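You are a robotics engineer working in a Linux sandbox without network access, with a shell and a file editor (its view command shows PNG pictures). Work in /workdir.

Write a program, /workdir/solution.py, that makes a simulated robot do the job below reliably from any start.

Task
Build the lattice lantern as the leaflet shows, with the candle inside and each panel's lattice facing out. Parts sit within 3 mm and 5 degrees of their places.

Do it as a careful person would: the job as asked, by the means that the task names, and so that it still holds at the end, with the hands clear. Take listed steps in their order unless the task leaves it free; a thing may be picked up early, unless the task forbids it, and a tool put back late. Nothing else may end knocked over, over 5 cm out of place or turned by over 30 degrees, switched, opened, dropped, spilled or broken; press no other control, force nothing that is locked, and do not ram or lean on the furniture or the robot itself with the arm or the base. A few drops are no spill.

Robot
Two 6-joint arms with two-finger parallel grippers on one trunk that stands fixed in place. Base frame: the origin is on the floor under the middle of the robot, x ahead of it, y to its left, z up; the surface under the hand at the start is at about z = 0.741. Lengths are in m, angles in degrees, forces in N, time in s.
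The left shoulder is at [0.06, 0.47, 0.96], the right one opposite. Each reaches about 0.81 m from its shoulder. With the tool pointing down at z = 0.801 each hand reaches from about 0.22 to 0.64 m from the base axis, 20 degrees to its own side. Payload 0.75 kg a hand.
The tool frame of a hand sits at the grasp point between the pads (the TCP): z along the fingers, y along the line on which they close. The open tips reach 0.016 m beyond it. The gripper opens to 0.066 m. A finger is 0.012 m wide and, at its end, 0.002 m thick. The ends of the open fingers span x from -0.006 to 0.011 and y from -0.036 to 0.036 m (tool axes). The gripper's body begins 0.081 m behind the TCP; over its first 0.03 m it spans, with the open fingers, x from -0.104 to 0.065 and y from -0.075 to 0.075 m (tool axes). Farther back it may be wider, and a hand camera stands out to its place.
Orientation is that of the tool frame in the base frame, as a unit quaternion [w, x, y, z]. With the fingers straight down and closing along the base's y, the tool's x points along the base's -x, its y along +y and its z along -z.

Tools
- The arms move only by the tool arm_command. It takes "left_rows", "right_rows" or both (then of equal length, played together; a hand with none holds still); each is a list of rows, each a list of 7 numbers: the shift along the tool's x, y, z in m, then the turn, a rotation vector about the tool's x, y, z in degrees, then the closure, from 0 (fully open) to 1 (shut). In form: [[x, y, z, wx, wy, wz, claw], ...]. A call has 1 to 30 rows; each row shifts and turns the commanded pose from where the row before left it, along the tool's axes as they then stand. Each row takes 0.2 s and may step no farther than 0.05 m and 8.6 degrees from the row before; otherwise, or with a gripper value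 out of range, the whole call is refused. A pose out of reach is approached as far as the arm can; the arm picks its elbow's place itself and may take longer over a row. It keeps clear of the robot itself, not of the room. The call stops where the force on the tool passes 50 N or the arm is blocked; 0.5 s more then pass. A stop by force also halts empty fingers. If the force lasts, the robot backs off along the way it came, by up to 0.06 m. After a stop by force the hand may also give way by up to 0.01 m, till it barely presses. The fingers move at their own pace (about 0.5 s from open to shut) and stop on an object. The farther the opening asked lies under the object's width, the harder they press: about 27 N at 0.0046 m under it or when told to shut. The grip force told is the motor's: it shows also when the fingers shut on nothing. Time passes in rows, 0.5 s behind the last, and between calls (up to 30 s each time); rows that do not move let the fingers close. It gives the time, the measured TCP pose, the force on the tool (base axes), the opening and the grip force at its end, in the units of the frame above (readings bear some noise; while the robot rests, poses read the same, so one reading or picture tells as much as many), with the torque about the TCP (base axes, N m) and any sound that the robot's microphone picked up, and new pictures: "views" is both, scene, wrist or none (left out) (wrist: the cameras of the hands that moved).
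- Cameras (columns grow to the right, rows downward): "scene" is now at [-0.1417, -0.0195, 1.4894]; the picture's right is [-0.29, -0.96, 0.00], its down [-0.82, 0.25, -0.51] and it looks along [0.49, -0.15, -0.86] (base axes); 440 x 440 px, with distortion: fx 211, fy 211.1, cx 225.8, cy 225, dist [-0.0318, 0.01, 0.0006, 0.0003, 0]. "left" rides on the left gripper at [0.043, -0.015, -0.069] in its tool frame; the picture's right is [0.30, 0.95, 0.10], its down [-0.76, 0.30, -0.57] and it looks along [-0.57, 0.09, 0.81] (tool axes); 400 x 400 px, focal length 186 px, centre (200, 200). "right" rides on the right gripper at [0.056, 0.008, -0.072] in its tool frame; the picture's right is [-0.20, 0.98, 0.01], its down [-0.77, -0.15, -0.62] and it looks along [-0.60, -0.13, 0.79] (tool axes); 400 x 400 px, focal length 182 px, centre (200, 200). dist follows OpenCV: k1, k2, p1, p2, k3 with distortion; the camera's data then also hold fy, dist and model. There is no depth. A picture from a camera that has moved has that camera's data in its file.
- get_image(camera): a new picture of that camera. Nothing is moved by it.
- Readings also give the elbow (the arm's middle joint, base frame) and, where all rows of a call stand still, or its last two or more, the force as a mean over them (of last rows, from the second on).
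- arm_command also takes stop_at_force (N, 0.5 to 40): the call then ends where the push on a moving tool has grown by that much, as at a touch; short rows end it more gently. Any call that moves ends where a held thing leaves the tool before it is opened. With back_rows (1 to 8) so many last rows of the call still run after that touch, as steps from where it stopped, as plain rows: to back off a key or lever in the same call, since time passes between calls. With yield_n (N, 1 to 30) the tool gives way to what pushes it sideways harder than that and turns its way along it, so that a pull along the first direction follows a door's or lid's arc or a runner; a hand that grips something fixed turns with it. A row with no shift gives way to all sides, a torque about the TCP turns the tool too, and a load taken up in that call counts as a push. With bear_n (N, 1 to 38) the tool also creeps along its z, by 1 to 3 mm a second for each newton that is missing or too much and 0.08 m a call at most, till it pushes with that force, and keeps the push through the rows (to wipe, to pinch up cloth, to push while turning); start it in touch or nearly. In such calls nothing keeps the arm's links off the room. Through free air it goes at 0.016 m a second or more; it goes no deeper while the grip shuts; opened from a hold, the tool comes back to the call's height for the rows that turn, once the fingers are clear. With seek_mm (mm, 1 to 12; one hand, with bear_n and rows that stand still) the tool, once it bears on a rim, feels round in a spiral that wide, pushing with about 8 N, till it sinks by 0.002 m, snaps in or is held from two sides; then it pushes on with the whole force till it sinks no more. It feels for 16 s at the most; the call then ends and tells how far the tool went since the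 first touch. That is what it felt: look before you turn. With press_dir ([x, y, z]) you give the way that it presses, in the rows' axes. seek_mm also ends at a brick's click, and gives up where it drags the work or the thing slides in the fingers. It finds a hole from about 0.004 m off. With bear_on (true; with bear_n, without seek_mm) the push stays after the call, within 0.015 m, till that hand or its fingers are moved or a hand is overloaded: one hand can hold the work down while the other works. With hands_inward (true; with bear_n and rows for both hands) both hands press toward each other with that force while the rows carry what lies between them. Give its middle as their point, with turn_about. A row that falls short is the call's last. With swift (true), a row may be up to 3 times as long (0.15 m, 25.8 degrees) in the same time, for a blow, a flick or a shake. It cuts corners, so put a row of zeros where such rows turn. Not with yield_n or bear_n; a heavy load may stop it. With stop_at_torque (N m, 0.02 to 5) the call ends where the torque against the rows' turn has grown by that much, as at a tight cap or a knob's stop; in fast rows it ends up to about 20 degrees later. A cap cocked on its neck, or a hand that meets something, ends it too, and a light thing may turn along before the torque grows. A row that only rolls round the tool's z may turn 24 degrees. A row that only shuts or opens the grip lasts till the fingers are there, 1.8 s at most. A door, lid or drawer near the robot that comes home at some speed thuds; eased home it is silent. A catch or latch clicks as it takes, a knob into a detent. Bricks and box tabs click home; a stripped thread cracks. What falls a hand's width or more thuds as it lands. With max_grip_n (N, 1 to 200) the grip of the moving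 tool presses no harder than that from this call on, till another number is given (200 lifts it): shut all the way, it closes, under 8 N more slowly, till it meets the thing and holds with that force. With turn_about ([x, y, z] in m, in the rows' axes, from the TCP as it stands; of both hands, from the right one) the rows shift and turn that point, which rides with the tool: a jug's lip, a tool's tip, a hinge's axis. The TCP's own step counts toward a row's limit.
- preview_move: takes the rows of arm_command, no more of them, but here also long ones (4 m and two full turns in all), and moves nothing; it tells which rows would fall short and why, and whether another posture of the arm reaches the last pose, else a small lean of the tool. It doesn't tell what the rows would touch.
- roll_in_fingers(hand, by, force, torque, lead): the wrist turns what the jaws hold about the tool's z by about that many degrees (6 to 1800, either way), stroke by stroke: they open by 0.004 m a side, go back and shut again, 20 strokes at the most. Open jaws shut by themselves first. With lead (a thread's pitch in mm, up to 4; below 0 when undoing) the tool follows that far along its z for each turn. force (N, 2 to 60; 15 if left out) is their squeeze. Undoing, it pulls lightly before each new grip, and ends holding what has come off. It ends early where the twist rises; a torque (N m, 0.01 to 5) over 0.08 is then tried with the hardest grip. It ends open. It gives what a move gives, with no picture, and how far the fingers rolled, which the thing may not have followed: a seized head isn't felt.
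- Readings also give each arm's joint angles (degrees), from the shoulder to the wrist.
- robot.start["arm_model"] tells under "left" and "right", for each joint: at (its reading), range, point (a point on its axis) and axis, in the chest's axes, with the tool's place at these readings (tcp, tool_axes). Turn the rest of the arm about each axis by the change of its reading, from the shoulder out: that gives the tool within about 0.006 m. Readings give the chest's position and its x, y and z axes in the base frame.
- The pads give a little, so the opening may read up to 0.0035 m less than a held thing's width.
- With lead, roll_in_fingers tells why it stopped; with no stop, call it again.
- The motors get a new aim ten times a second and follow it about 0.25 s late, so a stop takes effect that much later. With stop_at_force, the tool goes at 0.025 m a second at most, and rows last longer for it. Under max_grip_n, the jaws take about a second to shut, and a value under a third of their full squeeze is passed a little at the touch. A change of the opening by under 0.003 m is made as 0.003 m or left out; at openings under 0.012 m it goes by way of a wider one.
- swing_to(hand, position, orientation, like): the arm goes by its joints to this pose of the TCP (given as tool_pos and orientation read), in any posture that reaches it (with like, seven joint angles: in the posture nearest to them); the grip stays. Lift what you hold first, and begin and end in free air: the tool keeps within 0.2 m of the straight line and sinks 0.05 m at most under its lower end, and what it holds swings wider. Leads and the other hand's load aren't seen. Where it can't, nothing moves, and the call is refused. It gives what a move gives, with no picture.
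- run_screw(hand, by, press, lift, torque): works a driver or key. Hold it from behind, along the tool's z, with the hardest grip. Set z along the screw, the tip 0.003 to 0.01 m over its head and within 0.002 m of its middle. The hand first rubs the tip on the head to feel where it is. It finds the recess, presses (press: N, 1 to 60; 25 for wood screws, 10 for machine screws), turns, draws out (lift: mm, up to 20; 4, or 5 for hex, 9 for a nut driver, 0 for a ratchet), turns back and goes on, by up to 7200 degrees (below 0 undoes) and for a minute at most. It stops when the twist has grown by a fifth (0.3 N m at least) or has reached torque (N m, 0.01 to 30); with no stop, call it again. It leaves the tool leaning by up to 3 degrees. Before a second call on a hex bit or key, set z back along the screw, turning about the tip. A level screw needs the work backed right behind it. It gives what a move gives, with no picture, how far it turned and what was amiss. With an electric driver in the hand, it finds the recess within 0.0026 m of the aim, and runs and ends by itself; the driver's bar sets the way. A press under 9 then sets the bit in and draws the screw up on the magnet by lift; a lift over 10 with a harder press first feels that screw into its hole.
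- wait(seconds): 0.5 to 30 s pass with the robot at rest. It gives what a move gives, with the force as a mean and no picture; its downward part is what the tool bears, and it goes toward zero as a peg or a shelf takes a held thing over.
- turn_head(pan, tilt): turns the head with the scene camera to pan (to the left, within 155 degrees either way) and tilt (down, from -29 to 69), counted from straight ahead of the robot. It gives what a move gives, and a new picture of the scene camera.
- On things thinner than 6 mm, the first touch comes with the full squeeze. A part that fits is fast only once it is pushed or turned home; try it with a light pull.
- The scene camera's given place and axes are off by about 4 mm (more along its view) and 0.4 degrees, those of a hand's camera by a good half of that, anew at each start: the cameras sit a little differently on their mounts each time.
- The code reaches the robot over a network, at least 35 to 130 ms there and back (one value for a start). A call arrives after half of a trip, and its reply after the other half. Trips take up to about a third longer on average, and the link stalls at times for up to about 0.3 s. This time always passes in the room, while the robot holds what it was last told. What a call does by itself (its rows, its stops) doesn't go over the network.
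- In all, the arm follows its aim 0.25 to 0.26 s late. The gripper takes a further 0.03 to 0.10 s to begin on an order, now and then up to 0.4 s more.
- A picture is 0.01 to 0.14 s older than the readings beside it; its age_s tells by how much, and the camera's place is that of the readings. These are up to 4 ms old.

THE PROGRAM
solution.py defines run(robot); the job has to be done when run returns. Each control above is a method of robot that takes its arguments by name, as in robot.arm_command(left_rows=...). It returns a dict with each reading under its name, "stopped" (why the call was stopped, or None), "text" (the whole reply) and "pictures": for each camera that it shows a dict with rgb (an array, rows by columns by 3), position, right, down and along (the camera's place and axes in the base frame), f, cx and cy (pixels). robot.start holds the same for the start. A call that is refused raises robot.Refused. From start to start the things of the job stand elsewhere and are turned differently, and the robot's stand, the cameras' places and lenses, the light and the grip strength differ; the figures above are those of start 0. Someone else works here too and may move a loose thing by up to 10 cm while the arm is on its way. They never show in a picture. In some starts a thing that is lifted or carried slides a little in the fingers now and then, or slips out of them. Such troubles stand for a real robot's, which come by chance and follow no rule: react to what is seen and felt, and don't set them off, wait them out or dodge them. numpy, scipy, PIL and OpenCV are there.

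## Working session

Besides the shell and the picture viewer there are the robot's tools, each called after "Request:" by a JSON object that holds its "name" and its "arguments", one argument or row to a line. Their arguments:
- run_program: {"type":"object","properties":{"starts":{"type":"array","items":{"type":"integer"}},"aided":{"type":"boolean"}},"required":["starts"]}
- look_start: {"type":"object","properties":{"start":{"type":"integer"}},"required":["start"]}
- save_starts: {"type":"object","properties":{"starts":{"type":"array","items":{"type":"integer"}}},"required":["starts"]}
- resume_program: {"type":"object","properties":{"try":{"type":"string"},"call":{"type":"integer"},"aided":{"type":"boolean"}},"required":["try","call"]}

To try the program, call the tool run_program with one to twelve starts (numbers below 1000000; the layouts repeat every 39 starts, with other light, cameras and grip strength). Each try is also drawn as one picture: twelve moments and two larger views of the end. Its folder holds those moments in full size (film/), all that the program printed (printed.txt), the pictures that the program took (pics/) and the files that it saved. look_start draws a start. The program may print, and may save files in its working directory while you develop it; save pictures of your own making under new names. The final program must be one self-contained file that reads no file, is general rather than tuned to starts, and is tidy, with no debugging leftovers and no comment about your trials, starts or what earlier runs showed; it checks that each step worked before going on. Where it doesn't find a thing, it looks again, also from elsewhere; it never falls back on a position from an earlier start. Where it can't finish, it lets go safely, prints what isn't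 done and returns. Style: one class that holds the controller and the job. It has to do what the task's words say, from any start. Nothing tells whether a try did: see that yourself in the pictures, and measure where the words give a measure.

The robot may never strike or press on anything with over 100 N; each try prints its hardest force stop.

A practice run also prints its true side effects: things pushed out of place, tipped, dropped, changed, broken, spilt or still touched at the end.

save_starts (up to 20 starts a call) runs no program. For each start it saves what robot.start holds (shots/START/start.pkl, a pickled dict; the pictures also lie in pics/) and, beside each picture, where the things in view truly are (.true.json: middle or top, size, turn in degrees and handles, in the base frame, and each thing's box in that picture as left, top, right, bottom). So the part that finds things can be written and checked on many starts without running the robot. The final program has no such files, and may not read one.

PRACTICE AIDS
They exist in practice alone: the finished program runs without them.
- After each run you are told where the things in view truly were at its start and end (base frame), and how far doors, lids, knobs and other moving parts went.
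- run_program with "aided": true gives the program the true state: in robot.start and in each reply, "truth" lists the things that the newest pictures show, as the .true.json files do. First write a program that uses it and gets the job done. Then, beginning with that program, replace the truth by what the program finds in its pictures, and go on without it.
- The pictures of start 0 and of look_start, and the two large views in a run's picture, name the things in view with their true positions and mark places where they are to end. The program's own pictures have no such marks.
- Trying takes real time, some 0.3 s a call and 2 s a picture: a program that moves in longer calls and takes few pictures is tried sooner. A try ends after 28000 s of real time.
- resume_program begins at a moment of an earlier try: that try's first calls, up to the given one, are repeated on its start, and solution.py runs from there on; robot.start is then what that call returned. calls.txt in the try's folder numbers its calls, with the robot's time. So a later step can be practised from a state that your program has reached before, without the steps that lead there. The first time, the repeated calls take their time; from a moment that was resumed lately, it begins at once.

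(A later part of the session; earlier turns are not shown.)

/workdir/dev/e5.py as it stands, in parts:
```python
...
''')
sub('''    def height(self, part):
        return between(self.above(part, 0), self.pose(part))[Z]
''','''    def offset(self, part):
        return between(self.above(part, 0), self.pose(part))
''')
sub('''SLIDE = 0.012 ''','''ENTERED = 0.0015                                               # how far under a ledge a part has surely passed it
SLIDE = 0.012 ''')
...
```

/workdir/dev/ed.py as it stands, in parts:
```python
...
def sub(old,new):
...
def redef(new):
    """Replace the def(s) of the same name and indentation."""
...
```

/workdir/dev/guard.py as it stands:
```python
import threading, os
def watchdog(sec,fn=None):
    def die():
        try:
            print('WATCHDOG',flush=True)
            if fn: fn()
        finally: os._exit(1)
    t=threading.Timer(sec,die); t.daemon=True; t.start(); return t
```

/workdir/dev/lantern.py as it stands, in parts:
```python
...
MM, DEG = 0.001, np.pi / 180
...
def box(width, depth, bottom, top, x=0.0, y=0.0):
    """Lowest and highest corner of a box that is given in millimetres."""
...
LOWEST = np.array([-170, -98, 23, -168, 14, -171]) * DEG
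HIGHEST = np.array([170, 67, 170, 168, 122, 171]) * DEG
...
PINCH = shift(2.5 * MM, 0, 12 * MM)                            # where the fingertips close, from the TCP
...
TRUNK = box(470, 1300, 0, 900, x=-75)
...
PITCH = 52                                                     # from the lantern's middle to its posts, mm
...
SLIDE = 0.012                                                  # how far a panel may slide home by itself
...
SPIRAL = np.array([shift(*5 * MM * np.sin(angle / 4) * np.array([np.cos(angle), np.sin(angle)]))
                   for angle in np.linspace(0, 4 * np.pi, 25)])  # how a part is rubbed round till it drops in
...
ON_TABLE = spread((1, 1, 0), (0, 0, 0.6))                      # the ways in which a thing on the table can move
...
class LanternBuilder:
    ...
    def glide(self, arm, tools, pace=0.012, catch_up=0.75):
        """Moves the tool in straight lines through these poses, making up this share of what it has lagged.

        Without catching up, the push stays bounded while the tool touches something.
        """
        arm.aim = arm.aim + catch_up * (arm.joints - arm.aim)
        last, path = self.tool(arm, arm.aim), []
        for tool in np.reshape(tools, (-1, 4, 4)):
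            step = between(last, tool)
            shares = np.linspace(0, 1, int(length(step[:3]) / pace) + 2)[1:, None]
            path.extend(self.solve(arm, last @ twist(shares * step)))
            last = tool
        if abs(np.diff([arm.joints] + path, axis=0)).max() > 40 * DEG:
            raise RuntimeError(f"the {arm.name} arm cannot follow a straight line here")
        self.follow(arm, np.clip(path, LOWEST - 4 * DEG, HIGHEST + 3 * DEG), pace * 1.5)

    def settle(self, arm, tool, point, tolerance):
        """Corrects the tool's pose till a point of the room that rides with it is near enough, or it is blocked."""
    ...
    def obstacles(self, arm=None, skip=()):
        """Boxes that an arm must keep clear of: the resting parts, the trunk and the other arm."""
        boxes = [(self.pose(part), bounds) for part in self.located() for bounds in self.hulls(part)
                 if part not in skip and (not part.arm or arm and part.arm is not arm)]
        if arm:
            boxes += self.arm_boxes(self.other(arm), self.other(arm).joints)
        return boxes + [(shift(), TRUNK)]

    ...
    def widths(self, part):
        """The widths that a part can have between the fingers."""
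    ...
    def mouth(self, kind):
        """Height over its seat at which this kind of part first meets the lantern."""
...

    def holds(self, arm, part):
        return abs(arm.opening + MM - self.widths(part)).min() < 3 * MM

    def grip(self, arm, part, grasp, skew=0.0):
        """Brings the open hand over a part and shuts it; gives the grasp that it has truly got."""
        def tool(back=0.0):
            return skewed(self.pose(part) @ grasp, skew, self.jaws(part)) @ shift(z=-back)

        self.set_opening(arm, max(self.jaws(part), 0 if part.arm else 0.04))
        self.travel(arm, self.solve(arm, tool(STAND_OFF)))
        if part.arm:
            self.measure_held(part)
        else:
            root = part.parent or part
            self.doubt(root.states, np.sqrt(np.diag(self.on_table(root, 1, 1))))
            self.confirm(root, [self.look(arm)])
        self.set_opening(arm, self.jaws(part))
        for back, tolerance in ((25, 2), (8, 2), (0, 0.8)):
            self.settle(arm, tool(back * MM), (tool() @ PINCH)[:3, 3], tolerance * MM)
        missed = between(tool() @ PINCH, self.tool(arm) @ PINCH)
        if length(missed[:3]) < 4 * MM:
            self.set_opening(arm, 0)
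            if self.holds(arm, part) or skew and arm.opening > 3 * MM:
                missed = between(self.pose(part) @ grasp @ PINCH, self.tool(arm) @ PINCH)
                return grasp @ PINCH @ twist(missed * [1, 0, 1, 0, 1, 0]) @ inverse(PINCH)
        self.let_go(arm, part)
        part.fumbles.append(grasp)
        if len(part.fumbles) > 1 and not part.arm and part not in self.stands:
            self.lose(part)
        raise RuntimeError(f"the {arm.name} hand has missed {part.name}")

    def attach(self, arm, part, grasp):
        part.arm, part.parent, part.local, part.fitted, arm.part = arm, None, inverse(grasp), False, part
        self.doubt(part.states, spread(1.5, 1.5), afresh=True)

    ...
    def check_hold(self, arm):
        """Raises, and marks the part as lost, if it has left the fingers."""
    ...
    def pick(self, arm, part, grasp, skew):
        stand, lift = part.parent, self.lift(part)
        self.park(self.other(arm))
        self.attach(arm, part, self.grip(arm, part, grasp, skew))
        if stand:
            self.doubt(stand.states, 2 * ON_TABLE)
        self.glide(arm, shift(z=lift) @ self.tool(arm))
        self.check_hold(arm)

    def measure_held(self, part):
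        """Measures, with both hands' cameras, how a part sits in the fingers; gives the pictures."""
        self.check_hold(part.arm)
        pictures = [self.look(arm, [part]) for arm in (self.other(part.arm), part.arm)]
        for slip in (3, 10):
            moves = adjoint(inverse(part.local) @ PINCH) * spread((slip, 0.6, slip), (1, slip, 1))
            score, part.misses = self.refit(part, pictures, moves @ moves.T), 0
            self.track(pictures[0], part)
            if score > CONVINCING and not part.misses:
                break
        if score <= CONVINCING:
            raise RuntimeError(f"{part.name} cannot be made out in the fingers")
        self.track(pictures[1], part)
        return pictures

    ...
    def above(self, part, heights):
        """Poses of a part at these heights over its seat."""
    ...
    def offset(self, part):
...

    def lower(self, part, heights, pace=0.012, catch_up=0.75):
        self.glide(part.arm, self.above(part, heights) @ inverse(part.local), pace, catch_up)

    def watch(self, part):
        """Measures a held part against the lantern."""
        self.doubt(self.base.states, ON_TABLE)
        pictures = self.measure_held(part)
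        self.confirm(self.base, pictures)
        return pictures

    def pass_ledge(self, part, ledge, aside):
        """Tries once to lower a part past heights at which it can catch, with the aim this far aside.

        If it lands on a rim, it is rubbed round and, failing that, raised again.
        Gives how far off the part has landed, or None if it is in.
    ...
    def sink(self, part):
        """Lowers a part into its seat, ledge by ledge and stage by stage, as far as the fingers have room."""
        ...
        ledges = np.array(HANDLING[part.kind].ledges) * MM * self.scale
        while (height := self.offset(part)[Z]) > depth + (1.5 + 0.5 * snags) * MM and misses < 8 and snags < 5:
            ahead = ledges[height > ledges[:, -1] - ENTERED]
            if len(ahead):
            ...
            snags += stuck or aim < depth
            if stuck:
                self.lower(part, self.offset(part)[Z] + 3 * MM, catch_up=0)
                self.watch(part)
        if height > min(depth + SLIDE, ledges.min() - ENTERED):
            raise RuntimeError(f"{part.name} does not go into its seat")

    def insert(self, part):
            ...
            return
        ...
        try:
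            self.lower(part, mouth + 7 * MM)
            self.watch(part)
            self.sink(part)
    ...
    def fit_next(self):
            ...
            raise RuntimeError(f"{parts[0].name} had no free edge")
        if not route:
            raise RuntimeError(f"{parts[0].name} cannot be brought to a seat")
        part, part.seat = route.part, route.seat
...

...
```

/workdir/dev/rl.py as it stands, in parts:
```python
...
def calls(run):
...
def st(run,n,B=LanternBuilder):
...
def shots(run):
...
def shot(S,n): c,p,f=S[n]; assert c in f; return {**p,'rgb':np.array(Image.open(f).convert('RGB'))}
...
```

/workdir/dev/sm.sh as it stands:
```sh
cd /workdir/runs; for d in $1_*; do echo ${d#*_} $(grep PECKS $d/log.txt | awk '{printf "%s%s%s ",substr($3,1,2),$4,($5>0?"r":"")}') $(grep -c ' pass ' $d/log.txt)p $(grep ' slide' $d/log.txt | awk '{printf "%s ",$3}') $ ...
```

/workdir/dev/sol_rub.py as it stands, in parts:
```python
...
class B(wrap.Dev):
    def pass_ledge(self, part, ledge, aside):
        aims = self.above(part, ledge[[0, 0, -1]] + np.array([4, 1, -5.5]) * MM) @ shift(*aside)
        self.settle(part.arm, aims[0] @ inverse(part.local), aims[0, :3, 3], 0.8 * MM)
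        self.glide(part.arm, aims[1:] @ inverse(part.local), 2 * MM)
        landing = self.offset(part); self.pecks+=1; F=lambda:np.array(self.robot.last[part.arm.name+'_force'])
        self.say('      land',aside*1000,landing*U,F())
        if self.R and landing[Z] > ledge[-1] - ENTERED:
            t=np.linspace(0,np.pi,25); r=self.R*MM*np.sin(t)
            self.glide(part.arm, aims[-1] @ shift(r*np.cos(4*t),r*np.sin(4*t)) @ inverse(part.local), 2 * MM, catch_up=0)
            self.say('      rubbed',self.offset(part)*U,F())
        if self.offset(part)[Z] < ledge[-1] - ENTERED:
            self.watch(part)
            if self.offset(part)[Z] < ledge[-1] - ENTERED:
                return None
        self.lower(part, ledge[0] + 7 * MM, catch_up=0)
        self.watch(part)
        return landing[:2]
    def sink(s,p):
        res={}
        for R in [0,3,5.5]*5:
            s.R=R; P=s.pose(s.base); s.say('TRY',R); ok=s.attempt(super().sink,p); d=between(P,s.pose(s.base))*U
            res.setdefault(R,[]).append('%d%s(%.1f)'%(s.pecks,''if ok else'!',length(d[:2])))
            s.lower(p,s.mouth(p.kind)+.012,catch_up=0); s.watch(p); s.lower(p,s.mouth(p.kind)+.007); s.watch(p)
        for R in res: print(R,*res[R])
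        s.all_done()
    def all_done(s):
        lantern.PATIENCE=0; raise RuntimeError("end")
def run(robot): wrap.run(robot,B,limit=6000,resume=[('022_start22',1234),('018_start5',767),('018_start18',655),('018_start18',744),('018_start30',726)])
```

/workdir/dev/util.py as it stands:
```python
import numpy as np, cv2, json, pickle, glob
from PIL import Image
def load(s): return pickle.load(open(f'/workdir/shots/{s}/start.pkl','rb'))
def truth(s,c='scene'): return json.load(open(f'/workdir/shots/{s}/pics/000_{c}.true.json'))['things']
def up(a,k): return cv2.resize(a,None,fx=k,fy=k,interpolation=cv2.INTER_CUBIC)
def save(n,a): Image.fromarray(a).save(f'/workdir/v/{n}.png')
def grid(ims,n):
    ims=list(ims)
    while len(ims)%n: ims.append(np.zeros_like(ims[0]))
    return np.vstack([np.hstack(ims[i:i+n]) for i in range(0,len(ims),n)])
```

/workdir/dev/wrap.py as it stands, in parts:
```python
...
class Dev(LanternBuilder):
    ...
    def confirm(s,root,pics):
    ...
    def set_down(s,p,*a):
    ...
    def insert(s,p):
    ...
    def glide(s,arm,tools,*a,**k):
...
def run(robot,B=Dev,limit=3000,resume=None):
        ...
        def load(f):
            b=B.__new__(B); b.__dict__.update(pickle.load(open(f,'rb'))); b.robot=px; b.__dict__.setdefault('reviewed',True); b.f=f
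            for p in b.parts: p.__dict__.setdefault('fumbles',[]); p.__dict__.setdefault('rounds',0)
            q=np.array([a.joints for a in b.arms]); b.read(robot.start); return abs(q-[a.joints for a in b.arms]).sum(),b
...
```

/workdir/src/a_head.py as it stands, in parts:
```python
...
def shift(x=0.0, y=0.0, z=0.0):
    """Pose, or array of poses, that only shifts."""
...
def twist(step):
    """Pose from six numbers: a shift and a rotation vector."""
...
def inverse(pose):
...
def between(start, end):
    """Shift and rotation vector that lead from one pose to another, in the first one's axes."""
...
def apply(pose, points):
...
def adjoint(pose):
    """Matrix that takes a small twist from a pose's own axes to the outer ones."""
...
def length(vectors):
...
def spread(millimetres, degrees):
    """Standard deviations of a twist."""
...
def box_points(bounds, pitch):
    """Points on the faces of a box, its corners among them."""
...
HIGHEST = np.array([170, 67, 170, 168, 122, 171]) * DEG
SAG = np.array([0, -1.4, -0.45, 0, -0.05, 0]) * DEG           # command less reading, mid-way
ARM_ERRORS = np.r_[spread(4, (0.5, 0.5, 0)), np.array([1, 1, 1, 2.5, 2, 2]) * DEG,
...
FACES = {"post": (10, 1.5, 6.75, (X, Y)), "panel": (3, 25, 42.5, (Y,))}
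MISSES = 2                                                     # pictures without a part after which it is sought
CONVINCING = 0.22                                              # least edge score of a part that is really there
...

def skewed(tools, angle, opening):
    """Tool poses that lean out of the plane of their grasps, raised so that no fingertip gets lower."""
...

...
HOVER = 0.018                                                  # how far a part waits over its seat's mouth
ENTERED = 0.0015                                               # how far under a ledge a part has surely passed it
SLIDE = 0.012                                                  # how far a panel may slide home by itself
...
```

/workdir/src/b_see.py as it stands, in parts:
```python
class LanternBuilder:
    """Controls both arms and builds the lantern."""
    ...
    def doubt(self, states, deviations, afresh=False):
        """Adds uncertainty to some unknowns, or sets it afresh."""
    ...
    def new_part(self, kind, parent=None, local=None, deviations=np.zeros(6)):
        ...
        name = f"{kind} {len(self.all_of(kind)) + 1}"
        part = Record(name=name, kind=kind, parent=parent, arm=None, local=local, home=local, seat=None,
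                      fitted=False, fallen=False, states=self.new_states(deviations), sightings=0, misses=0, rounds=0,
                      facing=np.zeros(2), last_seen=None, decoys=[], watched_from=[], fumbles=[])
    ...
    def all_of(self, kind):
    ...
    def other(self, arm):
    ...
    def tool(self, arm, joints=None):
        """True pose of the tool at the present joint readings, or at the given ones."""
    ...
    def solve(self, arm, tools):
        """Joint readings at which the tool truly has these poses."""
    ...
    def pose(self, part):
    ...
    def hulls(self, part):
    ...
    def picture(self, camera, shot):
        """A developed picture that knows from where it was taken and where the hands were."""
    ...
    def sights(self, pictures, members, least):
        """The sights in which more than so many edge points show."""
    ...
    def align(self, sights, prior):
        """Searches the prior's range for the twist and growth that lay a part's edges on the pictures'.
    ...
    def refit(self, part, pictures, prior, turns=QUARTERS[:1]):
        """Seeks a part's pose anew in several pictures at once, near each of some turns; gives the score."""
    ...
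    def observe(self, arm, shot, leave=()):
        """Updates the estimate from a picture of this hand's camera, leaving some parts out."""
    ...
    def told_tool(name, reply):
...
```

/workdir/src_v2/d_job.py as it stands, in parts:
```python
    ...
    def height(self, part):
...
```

View /workdir/v/a.png

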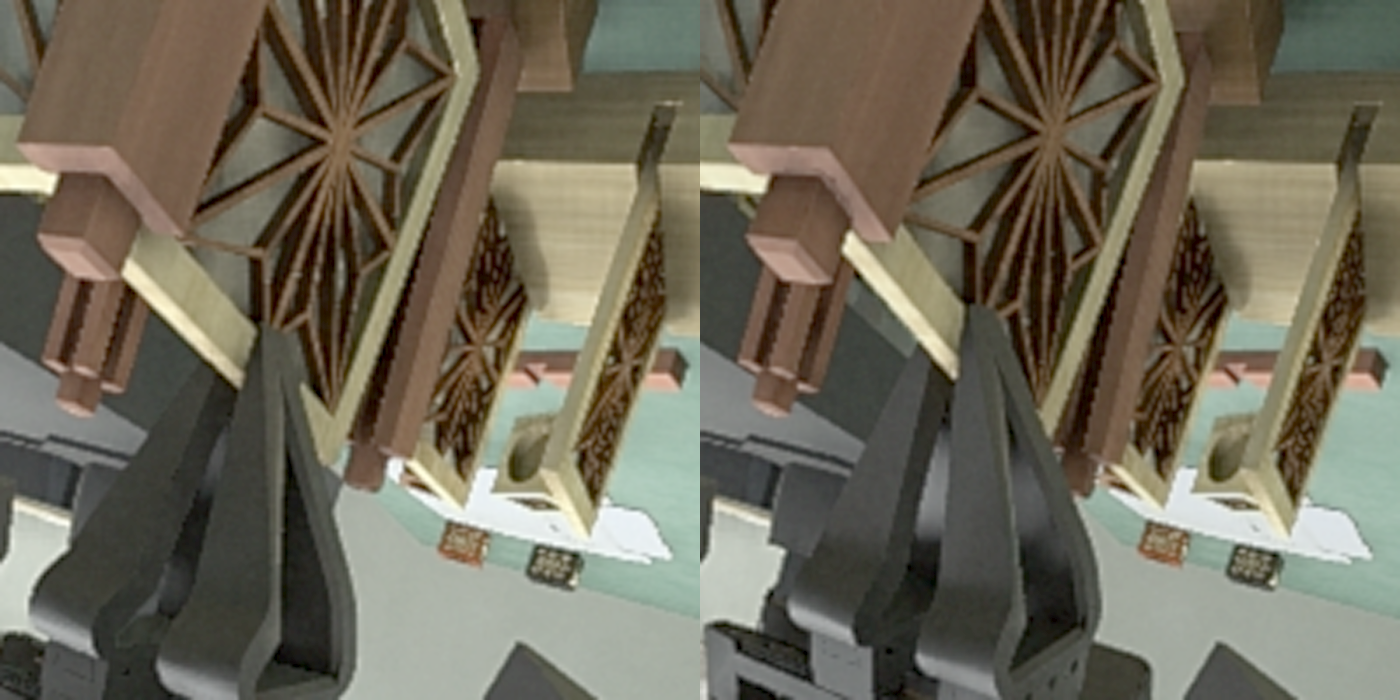

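```bash
cd /workdir/dev; sh sm.sh 028 | cut -c1-140; sh sm.sh 018 | cut -c1-140; sh sm.sh 016 | cut -c1-140; cd ../runs; for d in 028_*; do awk -v d=$d '/ insert /{k=$3} k=="panel" && /rub|peck 1[12]/{ if ($2=="rub") {r=$0} else if (r) {print d, r, "->", $3, $NF; r=""} }' $d/log.txt; done | tr -s ' ' | cut -c1-120 | grep -v start42
```

```text
start24 ca1 po1r po2r po1r po1 pa2 pa2 0p base 841 END fitted 6 cpu 268
start27 ca1 po2r po1 po1 po1 pa2 pa2 pa2 pa2 ra1 ra1 ha1r 0p base base 659 END fitted 12 cpu 96
start29 ca1 po1r po1r po1 po1 pa2 pa2 pa2 pa2 ra1 ra1 ha1r 0p base base 617 END fitted 12 cpu 70
start31 ca1 po1 po1 po1 po1 pa2 pa2 pa2 pa2 ra1 ra1 ha1 ha4r 0p base 638 END fitted 12 cpu 70
start32 ca1 po1 po2r po1 po1 pa2r pa2 pa4r pa2 ra2 ra1 ha4r 0p base 649 END fitted 12 cpu 72
start34 ca1 po2r po1 po1 po1 pa3r pa2 pa2 pa2 ra1 ra1 ha1r 0p base base 678 END fitted 12 cpu 106
start35 ca1 po1 po1 po1 po1 pa2 pa3r pa2 pa2 ra1 ra1 ha1r 0p 588 END fitted 12 cpu 61
start37 ca1 po2r po1 po1 po1 pa2 pa2r pa2 pa2r ra1 ra2r ha1r 0p base 703 END fitted 12 cpu 95
start38 ca1 po2r po1r po1 po1 pa2 pa2 pa2 pa2 ra1 ra2r ha8r ha8r ha6r 0p base base 862 END fitted 12 cpu 87
start40 ca1 po2r po3r po1 po1r pa2 pa2r pa3 pa2 ra1 ra1 ha2r 0p base base 687 END fitted 12 cpu 78
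start42 ca3r po1 po1 po1 po1 pa2r pa9r pa2 pa2 pa2 ra1 ra0 ra1r ra0r 1p base 1248 END fitted 10 cpu 263
start43 ca1 po1r po1 po2r po1 pa2 pa3r pa2 pa2 pa2 ra1 ra3r ha2r 0p base 1113 END fitted 12 cpu 220
start18 ca1 po3 po1 po1 po1 pa2 pa2 pa3 pa2 ra1 ra12 ra11 ha12 ha4 0p base base base 902 END fitted 12 cpu 79
start19 ca1 po2 0p base 360 END fitted 2 cpu 41
start25 ca1 po1 po1 po1 po1 pa2 pa2 pa2 pa2 ra1 ra1 ha9 1p base base base 689 END fitted 12 cpu 78
start26 ca1 po3 po1 po1 po1 pa2 pa2 pa2 pa2 ra1 ra1 ha2 0p base base 662 END fitted 12 cpu 64
start28 ca1 po2 po1 po1 po2 pa2 pa2 pa2 pa2 ra1 ra1 ha3 1p base base base 702 END fitted 12 cpu 90
start30 ca5 po3 po1 po1 po1 po1 pa2 pa3 pa4 pa2 ra1 ra1 ha10 1p base base 829 END fitted 12 cpu 76
start36 ca3 po2 po8 po1 po0 pa2 pa2 pa2 pa2 ra1 ra1 ha5 0p base base base 756 END fitted 12 cpu 71
start5 ca1 po3 po2 po1 po2 pa2 pa2 pa4 pa2 ra1 ra1 ha12 ha12 ha1 2p base base base rack 876 END fitted 12 cpu 94
start10 ca1 po1 po4 po2 po1 pa2 pa2 pa2 pa2 ra1 ra1 ha8 0p base 644 END fitted 12 cpu 70
start11 ca1 po3 po6 po3 po3 pa2 pa2 pa2 pa2 ra1 ra1 ha1 0p base 638 END fitted 12 cpu 65
start12 ca1 po2 po4 po1 po2 pa2 pa3 pa2 pa11 ra2 ra1 ra1 ha12 ha4 0p 880 END fitted 12 cpu 83
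start13 ca1 po2 po1 po1 po1 pa2 pa3 pa2 pa2 ra2 ra1 ha2 0p base 606 END fitted 12 cpu 68
start14 ca1 po2 po12 po5 po1 pa3 pa2 pa2 pa2 ra1 ra1 ha1 1p base 699 END fitted 12 cpu 81
start15 ca1 po3 po2 po2 po1 pa2 pa3 pa2 pa3 ra1 ra12 ra1 ha3 0p base 754 END fitted 12 cpu 77
start18 0p base 100 END fitted 0 cpu 65
start19 ca1 po12 0p 683 END fitted 1 cpu 113
start21 ca2 po6 po1 po7 po1 pa3 pa2 pa2 pa2 ra2 ra1 ha11 0p base 754 END fitted 12 cpu 73
start5 ca1 po6 po3 po1 po2 po1 pa2 pa2 pa2 pa2 5p rack 690 END fitted 8 cpu 75
028_start32 323 rub [ -0.9 1.4 111.2 0.8 0.2 -0. ] -> 110 IN
028_start32 418 rub [ -0.9 -2.6 110.5 -0.6 0.7 0.2] -> 110 -2.6]
028_start34 398 rub [ 2.3 1.9 110.8 0.5 -0.6 0.1] -> 110 1.9]
028_start35 357 rub [ 2.6 1.5 103.9 0.3 -0.7 -0.1] -> 110 1.5]
028_start37 442 rub [ 0.4 1.1 117.9 0.6 -0.3 0.3] -> 110 IN
028_start37 544 rub [ -0.5 -1.3 119.5 -0.6 0.5 0.1] -> 110 IN
028_start40 434 rub [ -1.2 3.7 108. 0.8 0.7 -0.1] -> 110 IN
028_start43 369 rub [ -4. 2.9 106.2 0.8 1. -0.1] -> 110 2.9]
```

```bash
cd /workdir/dev; cat > r9.py <<'E'
from rl import *
import sys,re
for d in sorted(glob.glob('/workdir/runs/028_*'))+sorted(glob.glob('/workdir/runs/018_*')):
    run=os.path.basename(d); S=shots(run); out=[]
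    for l in open(d+'/log.txt'):
        if re.search(r'peck 110 .* IN',l):
            n=int(l.split()[0]); b=st(run,n)
            a=b.arms[S[n][0]=='right']; o=b.other(a); part=a.part
            pics=[b.picture(o,shot(S,n-1)),b.observe(a,shot(S,n),[part])]
            b.refit(part,pics,(lambda m:m@m.T)(adjoint(inverse(part.local)@PINCH)*spread((3,.6,3),(.5,3,.5))))
            r=[]
            for post in b.all_of('post'):
                u=(inverse(part.seat)@post.local)[:3,3]
                if abs(u[1])<.02:
                    s=b.sights(pics,[post],8); step,sc=b.align(s,np.diag(np.r_[spread(.5,(2,2,2)),0]**2))
                    top=(inverse(part.seat)@post.local@twist(step)@shift(z=.122))[:3,3]-u
                    r.append([top[0]*np.sign(u[0])*1000,top[1]*1000,sc])
            r=np.array(r); out.append('%d: %.1f (%.1f %.1f) t%.1f'%(n,r[:,0].sum(),*r[:,1],b.offset(part)[4]/DEG))
    print(run,*out,sep=' | ')
E
timeout 500 python r9.py
```

```text
028_start24 | 314: 0.4 (-0.4 -0.5) t-0.4 | 363: 9.3 (-2.0 0.5) t-5.6
028_start27 | 380: -0.4 (0.1 -0.1) t-0.5 | 432: 0.5 (-0.4 0.0) t0.2 | 481: -0.2 (1.5 -0.2) t0.2 | 525: -0.4 (-0.6 -0.3) t0.2
028_start29 | 345: -0.2 (-0.2 -0.5) t0.1 | 398: 4.8 (-1.3 -2.0) t-0.1 | 443: -1.3 (-1.1 -0.4) t0.3 | 490: -0.7 (0.0 -0.2) t0.3
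028_start31 | 300: 0.6 (-0.4 -0.3) t-0.1 | 346: 0.1 (0.0 -0.2) t-1.7 | 396: 0.5 (-0.4 -0.0) t0.7 | 442: -0.6 (-0.9 -0.1) t-0.1
028_start32 | 328: 2.1 (-0.8 -0.2) t-3.0 | 373: 0.5 (0.6 -0.7) t-0.4 | 435: -0.3 (-1.8 -0.9) t0.1 | 484: 0.2 (-0.5 -0.5) t0.8
028_start34 | 409: 0.4 (-0.3 -0.1) t0.4 | 454: -0.4 (-0.7 -0.1) t0.1 | 509: 0.9 (0.6 -0.8) t0.8 | 555: -0.3 (-1.1 -2.5) t0.4
028_start35 | 302: -0.3 (0.7 -0.1) t0.0 | 372: 0.4 (-0.2 -0.6) t0.1 | 420: 0.2 (-0.3 -0.3) t-0.4 | 466: 1.4 (-0.3 0.1) t-0.5
028_start37 | 389: 0.9 (0.1 -0.2) t0.3 | 447: 1.2 (-0.8 0.2) t0.9 | 496: -0.7 (-0.6 -0.0) t0.3 | 549: 0.5 (-1.5 -1.7) t-2.1
028_start38 | 351: 1.9 (-1.0 0.5) t-0.2 | 395: -0.7 (-0.7 0.2) t-0.1 | 444: 0.7 (0.1 -0.8) t-0.1 | 496: -1.1 (-1.8 -1.2) t-0.7
028_start40 | 388: 0.0 (-0.2 0.4) t0.1 | 439: 0.5 (0.7 -0.1) t0.2 | 501: -0.5 (-0.2 -0.9) t0.1 | 551: -0.9 (-0.5 -0.0) t-0.0
028_start42 | 350: 0.1 (-0.0 0.1) t-0.1 | 494: 2.7 (0.7 -0.3) t-0.5 | 544: -0.8 (-0.2 -0.4) t0.2 | 594: 1.3 (-1.2 -0.9) t0.0
028_start43 | 317: 0.3 (-0.6 -0.1) t-0.0 | 381: 3.1 (-0.2 -1.3) t-0.3 | 431: -5.2 (-0.2 0.8) t1.3 | 477: -0.9 (-0.3 1.5) t0.1 | 524: -1.2 (-1.1 -0.4) t0.0
018_start18 | 367: -1.2 (1.8 -0.6) t0.1 | 409: 1.2 (0.1 -0.7) t-0.5 | 465: 1.7 (-0.4 0.3) t-0.0 | 509: -1.2 (-1.5 0.1) t-0.4
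018_start19
018_start25 | 379: -0.2 (-0.0 0.3) t-0.7 | 426: -0.7 (-0.2 -0.3) t-0.1 | 470: -0.4 (0.1 0.2) t-0.2 | 515: -0.2 (0.0 -0.4) t0.1
018_start26 | 368: -0.2 (-0.3 1.0) t-0.1 | 436: 1.1 (0.6 -0.2) t0.0 | 486: -0.9 (-0.4 -0.1) t-0.6 | 531: -0.1 (0.0 0.0) t0.0
018_start28 | 396: 1.4 (-0.4 0.0) t0.5 | 466: -0.5 (0.3 -0.0) t-0.3 | 522: 0.4 (-0.3 -0.4) t0.2 | 569: -0.1 (-0.1 0.4) t0.2
018_start30 | 469: -0.6 (-0.1 -0.6) t-0.3 | 530: 0.9 (0.3 -0.8) t0.3 | 595: -0.6 (-1.2 -0.4) t0.3 | 639: -0.9 (-0.3 0.0) t0.9
018_start36 | 463: -0.1 (-0.6 -0.4) t0.1 | 512: 4.7 (4.3 0.4) t0.7 | 560: -0.5 (0.6 0.3) t0.4 | 610: -0.8 (-0.1 -0.5) t-0.5
018_start5 | 410: -0.3 (0.1 0.1) t0.1 | 452: 0.3 (0.8 0.3) t-0.4 | 516: -0.2 (0.1 -0.0) t-0.2 | 585: -0.6 (-0.3 -0.1) t-0.1
```

```bash
cd /workdir/runs; awk '$1>=352 && $1<=392' 028_start24/log.txt | grep -v -E "missed|refit" | cut -c1-130; for d in 016_* 018_* 022_* 028_*; do awk -v d=$d '/ insert /{k=$3; inn=0; s=""; c=0} /peck/{inn=($NF=="IN" && $3!="121"); next} inn && /low /{z=$0} inn && /confirm/{c++; if(c==1) s=z} /PECKS/{ if(c) printf "%s %s stuck x%d first %s\n", d,k,c,s; inn=0}' $d/log.txt; done | tr -s ' ' | cut -c1-120
```

```text
355    confirm base 1 0.44 [378.8 -24.3] 11.0 now [ -0.4   1.3 115.4   0.2   0.1   0.2]
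355       peck 121 drift [-0. -0.] IN
363    confirm base 1 0.29 [387.2 -21.6] 9.8 now [ -0.4  -1.7 105.5  -0.5  -5.8   0.8]
363       peck 110 drift [-0. -0.] IN
364       low  85.5 [-3.2  1.7 86.4 -0.   0.   0. ]
365       low  66.4 [-2.9  0.7 69.2  0.1  0.1  0.4]
366       low  49.2 [-0.3  2.1 55.2  0.5 -0.3  0.3]
367       low  58.2 [ 2.9 -2.  60.7  0.3 -0.  -0.3]
369    confirm base 1 0.02 [387.2 -21.6] 9.8 now [ 9.4 -2.6 76.6  0.5 -0.5 -0.3]
369   PECKS panel 2 0
370    !! arm_command None ["right joints allow a turn about the tool's z of: [300.0, -40.0]", 'heard: thud, thud']
370       low  137.0 [  3.4  -3.9 132.   -0.3   0.2  -0.5]
370 PRINT Trouble: base 1 is not where it was
376   detect base 1 scene 0.10 [414.5  -8.9]
383   detect base 1 scene 0.07 [413.2  -8.6]
385   detect base 1 left 0.02 [362.2  -4. ]
387   detect base 1 left 0.01 [601.4  40.5]
389   detect base 1 left 0.02 [368.8  59.5]
391   detect base 1 left 0.04 [524.1 -28.8]
016_start11 post stuck x2 first 224 low 10.4 [ 2.3 -1.4 11.8 -0.2 -0.3 -0.1]
016_start11 post stuck x2 first 275 low 12.5 [-0.4 -0.2 12.6 0.1 -0.1 -0.2]
018_start18 rail stuck x2 first 720 low 10.3 [ 1.4 -1.5 11.8 0. 0.1 0.3]
022_start7 panel stuck x3 first 471 low 105.1 [ -2.6 -2.7 115.7 -0.8 1.1 0.1]
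022_start7 handle stuck x1 first 887 low -1.5 [-0.3 1. 5.8 0.7 0.1 -0.3]
028_start24 panel stuck x1 first 367 low 58.2 [ 2.9 -2. 60.7 0.3 -0. -0.3]
028_start37 rail stuck x2 first 636 low 13.7 [-1.1 1.4 13.5 0.1 0.3 0.1]
028_start38 rail stuck x2 first 578 low 12.4 [ 0.2 -0.8 12. -0.1 0.1 -0.2]
028_start43 panel stuck x4 first 387 low 14.2 [-0.6 -2.2 11.5 0. -0. 0.1]
028_start43 rail stuck x2 first 626 low 12.0 [ 0.3 -0.7 13.7 -0.2 0.1 -0.3]
```

```bash
cd /workdir/dev; cat > r10.py <<'E'
from rl import *
P=[]
for d in sorted(glob.glob('/workdir/runs/0[12]*_start*')):
    run=os.path.basename(d)
    if not os.path.exists(d+'/calls.pkl'): continue
    for c in calls(run):
        r=c[-1]
        if c[1]=='arm_command' and "robot's body" not in r.get('text',''):
            h='left' if 'left_rows' in c[2] else 'right'; T=LanternBuilder.told_tool(h,r); p=np.vstack([apply(T,box_points(x,9)) for x in HAND_BOXES]); P.append(p[p[:,0]<.22])
P=np.vstack(P)*1000
for z in range(760,1120,40):
    print(z,*['%5s'%(int(q[:,0].min()) if len(q) else '-') for y in range(-600,600,100) for q in [P[(P[:,2]>z)&(P[:,2]<z+40)&(P[:,1]>y)&(P[:,1]<y+100)]]])
E
timeout 280 python r10.py; grep -n "TRUNK" ../src/*.py | cut -c1-140; cat dry.sh; cat fake.py | head -50
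```

```text
760     -     -     -   207   215   219   194   216   213   211   212     -
800     -   215   214   178   183   171   169   170   190   185   186     -
840     -   218   193   189   177   164   158   167   173   185   198   203
880   212     -   179   174   131   133   157   164   188   185   193   196
920     -     -   186   148    33    -3    -6  -158   -22    37   174     -
960   183   136    36    44     3    -1  -160  -177  -281  -152    54   116
1000   172   130    24    25    -3   -92  -172  -227  -296  -274    41   121
1040   187   144    23     8     0  -140  -163  -248  -296  -274    97   101
1080   172   168    70   -10   -36  -159  -228  -211  -262  -227  -213   163
../src/a_head.py:161:TRUNK = box(470, 1300, 0, 900, x=-75)
../src/c_move.py:65:        return boxes + [(shift(), TRUNK)]
export OMP_NUM_THREADS=1 OPENBLAS_NUM_THREADS=1
(python u9.py 0 > /tmp/a0 & python u9.py 1 > /tmp/a1; wait); cat /tmp/a0 /tmp/a1 | sort -n
# kinematic stand-in, only to catch coding errors
from u9 import *
import wrap
class Fake:
    Refused=ValueError
    def __init__(s,st,b): s.start=st; s.b=b; s.q={a.name:b.parked(a) for a in b.arms}; s.c={h:q+SAG for h,q in s.q.items()}; s.w={h:.066 for h in SIDE}; s.kind='post'; s.n=0
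    def reply(s):
        r={'stopped':None,'text':'','pictures':{},'clock':0}; s.n+=1
        for h,q in s.q.items():
            T=shift(.06,.47*SIDE[h],.96)@links(q)[-1]; m=-SIDE[h]
            r.update({h+'_tool_pos':T[:3,3],h+'_orientation':np.roll(Rotation.from_matrix(T[:3,:3]).as_quat(),1),h+'_width':s.w[h],h+'_joint angles':np.insert(q*[m,1,1,m,1,m]/DEG,2,0)})
        return r
    def arm_command(s,**k):
        (h,rows),=k.items(); h=h[:-5]
        for r in np.array(rows):
            assert length(r[:3])<.05 and length(r[3:6])<8.6,r
            s.c[h]=solve_links(links(s.c[h])[-1]@twist(np.r_[r[:3],r[3:6]*DEG])); s.q[h]=s.q[h].clip(s.c[h]-SAG-FRICTION,s.c[h]-SAG+FRICTION)
        s.w[h]=.066*(1-r[6]) or HANDLING[s.kind].widths[0]*MM*s.b.scale-MM
        return s.reply()
class Blind(wrap.Dev):
    def dump(s,*a): pass
    def look(s,arm,leave=()): return Record(eye=s.eye(arm),camera=arm)
    def track(s,*a): return True
    def refit(s,*a): return 1
    def read_faces(s,*a): pass
    def confirm(s,*a): pass
    def agreement(s,*a): return 1
    def grip(s,arm,p,*g): s.robot.r.kind=p.kind; return super().grip(arm,p,*g)
if __name__=='__main__':
    os.makedirs('/tmp/f',exist_ok=True); os.chdir('/tmp/f'); b=world(int(sys.argv[1]),Blind); b.robot=wrap.Proxy(Fake(b.robot.start,b)); b.build(); print(b.robot.n,time.process_time())
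```

```bash
cd /workdir; cp -r src src_v5; cd dev; cat > e16.py <<'E'
from ed import *
sub("TRUNK = box(470, 1300, 0, 900, x=-75)\n",
"""BODY = [box(480, 1300, 0, 900, x=-70), box(400, 600, 900, 1600, x=-280),
        box(130, 130, 900, 1010, 60, 470), box(130, 130, 900, 1010, 60, -470)]  # trunk, mast and shoulders
""")
sub("        return boxes + [(shift(), TRUNK)]","        return boxes + [(shift(), bounds) for bounds in BODY]")
sub("the resting parts, the trunk and the other arm","the resting parts, the robot's body and the other arm")
sub('''def skewed(tools, angle, opening):''','''def slipped(grasp, tool, give):
    """The grasp nearest to a tool pose that a part gets by sliding between pads that give so much, in mm and degrees."""
    limits = spread((np.inf, give, np.inf), (0.6 * give, np.inf, 0.6 * give))
    return grasp @ PINCH @ twist(between(grasp @ PINCH, tool @ PINCH).clip(-limits, limits)) @ inverse(PINCH)


def skewed(tools, angle, opening):''')
sub("local=local, home=local, seat=None,\n","local=local, home=local, seat=None, grasp=None,\n")
redef('''
    def holds(self, arm, part):
        return abs(self.excess(arm, part)) < 3 * MM
''')
sub('''    def holds(self, arm, part):''','''    def excess(self, arm, part):
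        """How much wider the fingers stand than when they hold this part squarely."""
        return min(arm.opening + MM - self.widths(part), key=abs)

    def holds(self, arm, part):''')
sub('''        missed = between(tool() @ PINCH, self.tool(arm) @ PINCH)
        if length(missed[:3]) < 4 * MM:
''','''        if length(between(tool() @ PINCH, self.tool(arm) @ PINCH)[:3]) < 4 * MM:
''')
sub('''                missed = between(self.pose(part) @ grasp @ PINCH, self.tool(arm) @ PINCH)
                return grasp @ PINCH @ twist(missed * [1, 0, 1, 0, 1, 0]) @ inverse(PINCH)
''','''                return slipped(grasp, inverse(self.pose(part)) @ self.tool(arm), 0)
''')
sub('''        part.arm, part.parent, part.local, part.fitted, arm.part = arm, None, inverse(grasp), False, part
''','''        part.arm, part.parent, part.fitted, arm.part = arm, None, False, part
        part.grasp, part.local = grasp, inverse(grasp)
''')
sub('''        self.glide(arm, shift(z=lift) @ self.tool(arm))
        self.check_hold(arm)
''','''        self.glide(arm, shift(z=lift) @ self.tool(arm))
        if skew and part.kind != "panel" and self.excess(arm, part) > 0.6 * MM:
            self.set_down(part)
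            raise RuntimeError(f"{part.name} sat askew in the fingers")
        self.check_hold(arm)
''')
sub('''        for slip in (3, 10):
            moves = adjoint(inverse(part.local) @ PINCH) * spread((slip, 0.6, slip), (1, slip, 1))
''','''        for slip in (3, 10):
            part.local = inverse(slipped(part.grasp, inverse(part.local), 2.5))
            moves = adjoint(inverse(part.local) @ PINCH) * spread((slip, 0.6, slip), (0.5, slip, 0.5))
            moves[3 + X] *= part.kind not in BARS
''')
sub('''MISSES = 2   ''','''BARS = ("rail", "handle")                                      # too slim for pictures to show how they are rolled
MISSES = 2   ''')
sub('''    def lower(self, part, heights''','''    def height(self, part):
        """How high the higher end of a part is over its seat."""
        offset = self.offset(part)
        return offset[Z] + abs(offset[3 + Y]) * min(self.hulls(part)[0, 1, X], PITCH * MM)

    def lower(self, part, heights''')
redef('''
    def watch(self, part):
        """Measures a held part against the lantern, and raises if the hand can no longer bring it in."""
        self.doubt(self.base.states, ON_TABLE)
        pictures = self.measure_held(part)
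        self.confirm(self.base, pictures)
        joints = self.solve(part.arm, self.above(part, np.array([SLIDE, self.mouth(part.kind)])) @ inverse(part.local))
        if (joints != joints.clip(*STOPS)).any():
            raise RuntimeError(f"{part.name} has turned too far in the fingers")
        return pictures
''')
sub("np.clip(path, LOWEST - 4 * DEG, HIGHEST + 3 * DEG)","np.clip(path, *STOPS)")
sub('''SAG = np''','''STOPS = LOWEST - 4 * DEG, HIGHEST + 3 * DEG
SAG = np''')
redef('''
    def pass_ledge(self, part, ledge, aside):
        """Tries once to lower a part past heights at which it can catch, with the aim this far aside.

        If it lands on a rim, it is rubbed round (but no panel, which would tip the posts) and, failing that,
        raised again. Gives how far off the part has landed, or None if it is in.
        """
        def entered():
            if self.height(part) < ledge[-1] - ENTERED:
                self.watch(part)
            return self.height(part) < ledge[-1] - ENTERED

        gently, clear = part.kind == "panel", self.above(part, self.mouth(part.kind) + POISE)
        aims = self.above(part, ledge[[0, 0, -1]] + np.array([4, 1, -4.2 if gently else -5.5]) * MM) @ shift(*aside)
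        self.settle(part.arm, aims[0] @ inverse(part.local), aims[0, :3, 3], 0.8 * MM)
        self.glide(part.arm, aims[1:] @ inverse(part.local), 2 * MM)
        landing = self.offset(part)[:2]
        if entered():
            return None
        if not gently:
            self.glide(part.arm, aims[-1] @ SPIRAL @ inverse(part.local), 2 * MM, catch_up=0)
            if entered():
                return None
        self.glide(part.arm, clear @ inverse(part.local), catch_up=0)
        self.watch(part)
        return landing
''')
sub('''ENTERED = 0.0015''','''POISE = 0.007                                                  # the same, just before it is lowered
ENTERED = 0.0015''')
sub("            self.lower(part, mouth + 7 * MM)\n","            self.lower(part, mouth + POISE)\n")
sub("while (height := self.offset(part)[Z]) > depth + (1.5 + 0.5 * snags) * MM","while (height := self.height(part)) > depth + (1.7 + 0.5 * snags) * MM")
sub('''            if stuck:
                self.lower(part, self.offset(part)[Z] + 3 * MM, catch_up=0)
                self.watch(part)
        if height > min(depth + SLIDE, ledges.min() - ENTERED):
''','''            if stuck and part.kind == "panel":
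                raise RuntimeError(f"{part.name} does not run in its grooves")
            if stuck:
                self.lower(part, self.offset(part)[Z] + 3 * MM, catch_up=0)
                self.watch(part)
        if height > min(depth + SLIDE, ledges.min() - ENTERED) or length(self.offset(part)[:2]) > 0.01:
''')
sub('''        if not route:
            raise''','''        if not route and parts[0].kind != "panel" and parts[0].arm:
            self.set_down(parts[0])
        if not route:
            raise''')
E
python e16.py && sed -i "s/p.__dict__.setdefault('rounds',0)/p.__dict__.setdefault('rounds',0); p.__dict__.setdefault('grasp',None if p.local is None else inverse(p.local))/" wrap.py && timeout 280 python fake.py 7; cat sol_rub.py; grep -n "=== step" ../runs/028_start{24,38,42,43}/log.txt | cut -d: -f1,3 | cut -c9-60 | awk '{printf "%s %s; ",$1,$4}' | sed 's/028_start//g; s/.log.txt//g' | cut -c1-1500
```

```text
300 30.834999047
import sys; sys.path.insert(0,'/workdir/dev')
import wrap,lantern
from wrap import *
class B(wrap.Dev):
    def pass_ledge(self, part, ledge, aside):
        aims = self.above(part, ledge[[0, 0, -1]] + np.array([4, 1, -5.5]) * MM) @ shift(*aside)
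        self.settle(part.arm, aims[0] @ inverse(part.local), aims[0, :3, 3], 0.8 * MM)
        self.glide(part.arm, aims[1:] @ inverse(part.local), 2 * MM)
        landing = self.offset(part); self.pecks+=1; F=lambda:np.array(self.robot.last[part.arm.name+'_force'])
        self.say('      land',aside*1000,landing*U,F())
        if self.R and landing[Z] > ledge[-1] - ENTERED:
            t=np.linspace(0,np.pi,25); r=self.R*MM*np.sin(t)
            self.glide(part.arm, aims[-1] @ shift(r*np.cos(4*t),r*np.sin(4*t)) @ inverse(part.local), 2 * MM, catch_up=0)
            self.say('      rubbed',self.offset(part)*U,F())
        if self.offset(part)[Z] < ledge[-1] - ENTERED:
            self.watch(part)
            if self.offset(part)[Z] < ledge[-1] - ENTERED:
                return None
        self.lower(part, ledge[0] + 7 * MM, catch_up=0)
        self.watch(part)
        return landing[:2]
    def sink(s,p):
        res={}
        for R in [0,3,5.5]*5:
            s.R=R; P=s.pose(s.base); s.say('TRY',R); ok=s.attempt(super().sink,p); d=between(P,s.pose(s.base))*U
            res.setdefault(R,[]).append('%d%s(%.1f)'%(s.pecks,''if ok else'!',length(d[:2])))
            s.lower(p,s.mouth(p.kind)+.012,catch_up=0); s.watch(p); s.lower(p,s.mouth(p.kind)+.007); s.watch(p)
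        for R in res: print(R,*res[R])
        s.all_done()
    def all_done(s):
        lantern.PATIENCE=0; raise RuntimeError("end")
def run(robot): wrap.run(robot,B,limit=6000,resume=[('022_start22',1234),('018_start5',767),('018_start18',655),('018_start18',744),('018_start30',726)])
24:50 candle; 24:66 candle; 24:96 post; 24:140 post; 24:192 post; 24:232 post; 24:270 panel; 24:324 panel; 38:49 candle; 38:52 candle; 38:82 candle; 38:117 post; 38:189 post; 38:227 post; 38:269 post; 38:307 panel; 38:360 panel; 38:404 panel; 38:453 panel; 38:505 rail; 38:538 rail; 38:593 handle; 38:703 handle; 38:787 handle; 42:50 candle; 42:68 candle; 42:123 post; 42:169 post; 42:209 post; 42:247 post; 42:286 panel; 42:360 panel; 42:472 panel; 42:504 panel; 42:555 panel; 42:604 rail; 42:638 rail; 42:676 rail; 42:902 rail; 42:908 rail; 42:939 rail; 42:967 rail; 42:995 rail; 42:1023 rail; 42:1051 rail; 43:48 candle; 43:71 candle; 43:102 post; 43:146 post; 43:186 post; 43:233 post; 43:274 panel; 43:327 panel; 43:410 panel; 43:440 panel; 43:487 panel; 43:534 rail; 43:543 rail; 43:576 rail; 43:640 handle; 43:658 handle; 43:676 handle; 43:710 handle; 43:744 handle; 43:778 handle; 43:813 handle; 43:848 handle; 43:864 handle; 43:896 handle; 43:930 handle; 43:963 handle; 43:998 handle; 43:1032 handle; 
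```

```bash
cd /workdir/dev; cat > e17.py <<'E'
from ed import *
sub('''            if stuck and part.kind == "panel":''','''            if stuck and part.kind == "panel" and len(part.watched_from) < 3:''')
E
python e17.py && timeout 280 python fake.py 7; cat sol_dev.py; cat > sol_res.py <<'E'
import sys; sys.path.insert(0,'/workdir/dev')
import wrap
def run(robot): wrap.run(robot,limit=6000,resume=[('028_start42',638),('028_start43',640),('028_start24',324)])
E
cp sol_res.py ../solution.py
```

```text
300 30.860489136
import sys; sys.path.insert(0,'/workdir/dev')
import wrap
def run(robot): wrap.run(robot,limit=6000)
```

Request:
{"name": "resume_program", "arguments": {
  "try": "028_start42",
  "call": 638
}}

```text
start 42: the program ran to its end; ended at 1822 s after 139 calls; force stops 0; side effects: none; picture: runs/029_start42/film.png
truly, at the start (base frame, m): lantern base middle [0.438, -0.021, 0.756], turned 116.0 degrees; grooved post middle [0.423, 0.297, 0.828], turned -82.0 degrees; grooved post middle [0.493, 0.291, 0.828], turned 99.0 degrees; grooved post middle [0.417, 0.227, 0.828], turned 73.0 degrees; grooved post middle [0.487, 0.222, 0.828], turned 79.0 degrees; lattice panel middle [0.361, -0.246, 0.81], turned 103.0 degrees; lattice panel middle [0.416, -0.234, 0.81], turned 103.0 degrees; lattice panel middle [0.47, -0.222, 0.81], turned 103.0 degrees; lattice panel middle [0.525, -0.21, 0.81], turned 103.0 degrees; battery candle middle [0.488, 0.127, 0.764], turned 10.0 degrees; top rail middle [0.322, 0.31, 0.752], turned -144.0 degrees; top rail middle [0.637, 0.298, 0.752], turned -151.0 degrees; dark handle bar middle [0.589, -0.267, 0.756], turned -96.0 degrees; panel holder middle [0.443, -0.228, 0.759], turned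 -77.0 degrees; post holder middle [0.455, 0.259, 0.759], turned -94.0 degrees; leaflet middle [0.751, 0.046, 0.873], turned -92.0 degrees
truly, at the end (base frame, m): lantern base middle [0.375, -0.016, 0.756], turned 102.0 degrees; grooved post middle [0.335, -0.078, 0.822], turned 11.0 degrees; grooved post middle [0.415, 0.045, 0.822], turned -167.0 degrees; grooved post middle [0.437, -0.056, 0.822], turned 102.0 degrees; grooved post middle [0.314, 0.024, 0.822], turned -78.0 degrees; lattice panel middle [0.364, 0.035, 0.822], turned -168.0 degrees; lattice panel middle [0.386, -0.067, 0.822], turned 12.0 degrees; lattice panel middle [0.325, -0.027, 0.822], turned -78.0 degrees; lattice panel middle [0.427, -0.006, 0.822], turned 102.0 degrees; battery candle middle [0.375, -0.016, 0.781], turned -35.0 degrees; top rail middle [0.365, 0.034, 0.884], turned 12.0 degrees; top rail middle [0.386, -0.067, 0.884], turned 12.0 degrees; dark handle bar middle [0.375, -0.017, 0.892], turned -78.0 degrees; candleholder middle [0.393, -0.507, 0.774], turned -82.0 degrees; post holder middle [0.456, 0.26, 0.759], turned -94.0 degrees; panel holder middle [0.442, -0.228, 0.759], turned -77.0 degrees
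truly, parts that move: display tray left ear turns from 90 (shut) to 0 (open) degrees: -0 at the start, -0 to -0 on the way, -0 at the end
/workdir/runs/028_start42/st/step638.pkl 0.0052
664 Trouble: rail 2 sat askew in the fingers
fitted 12
```

Request:
{"name": "resume_program", "arguments": {
  "try": "028_start43",
  "call": 640
}}

```text
start 43: the program ran to its end; ended at 1541 s after 58 calls; force stops 0; side effects: none; picture: runs/030_start43/film.png
truly, at the start (base frame, m): lantern base middle [0.448, 0.095, 0.744], turned -11.0 degrees; grooved post middle [0.357, 0.308, 0.814], turned -16.0 degrees; grooved post middle [0.421, 0.286, 0.814], turned -12.0 degrees; grooved post middle [0.336, 0.244, 0.814], turned 78.0 degrees; grooved post middle [0.4, 0.223, 0.814], turned 58.0 degrees; lattice panel middle [0.338, -0.163, 0.796], turned 95.0 degrees; lattice panel middle [0.392, -0.159, 0.796], turned 95.0 degrees; lattice panel middle [0.446, -0.154, 0.796], turned 95.0 degrees; lattice panel middle [0.5, -0.149, 0.796], turned 95.0 degrees; battery candle middle [0.277, -0.149, 0.752], turned 75.0 degrees; top rail middle [0.508, 0.347, 0.74], turned 110.0 degrees; top rail middle [0.388, -0.318, 0.74], turned -157.0 degrees; dark handle bar middle [0.248, 0.035, 0.744], turned -88.0 degrees; panel holder middle [0.419, -0.156, 0.747], turned -85.0 degrees; post holder middle [0.379, 0.265, 0.747], turned -108.0 degrees; candleholder middle [0.391, -0.428, 0.762], turned 14.0 degrees
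truly, at the end (base frame, m): lantern base middle [0.342, -0.018, 0.744], turned 2.0 degrees; grooved post middle [0.391, 0.034, 0.808], turned -178.0 degrees; grooved post middle [0.291, 0.031, 0.808], turned -88.0 degrees; grooved post middle [0.294, -0.069, 0.808], turned 2.0 degrees; grooved post middle [0.394, -0.066, 0.808], turned 92.0 degrees; lattice panel middle [0.341, 0.032, 0.807], turned -178.0 degrees; lattice panel middle [0.293, -0.02, 0.807], turned -88.0 degrees; lattice panel middle [0.345, -0.068, 0.807], turned 2.0 degrees; lattice panel middle [0.393, -0.017, 0.807], turned 92.0 degrees; top rail middle [0.341, 0.032, 0.868], turned 2.0 degrees; top rail middle [0.344, -0.068, 0.868], turned 2.0 degrees; dark handle bar middle [0.342, -0.018, 0.875], turned -88.0 degrees; candleholder middle [0.391, -0.428, 0.762], turned 14.0 degrees; candleholder middle [0.286, -0.526, 0.755], turned -110.0 degrees; post holder middle [0.377, 0.266, 0.747], turned -108.0 degrees; display tray left ear middle [0.374, -0.596, 0.735], turned to -0.0 degrees (shut 90.0, open 0.0)
truly, parts that move: display tray left ear turns from 90 (shut) to 0 (open) degrees: -0 at the start, -0 to -0 on the way, -0 at the end
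/workdir/runs/028_start43/st/step640.pkl 0.0036
fitted 12
```

```bash
cd /workdir; cp dev/sol_dev.py solution.py
```

```text
(no output)
```

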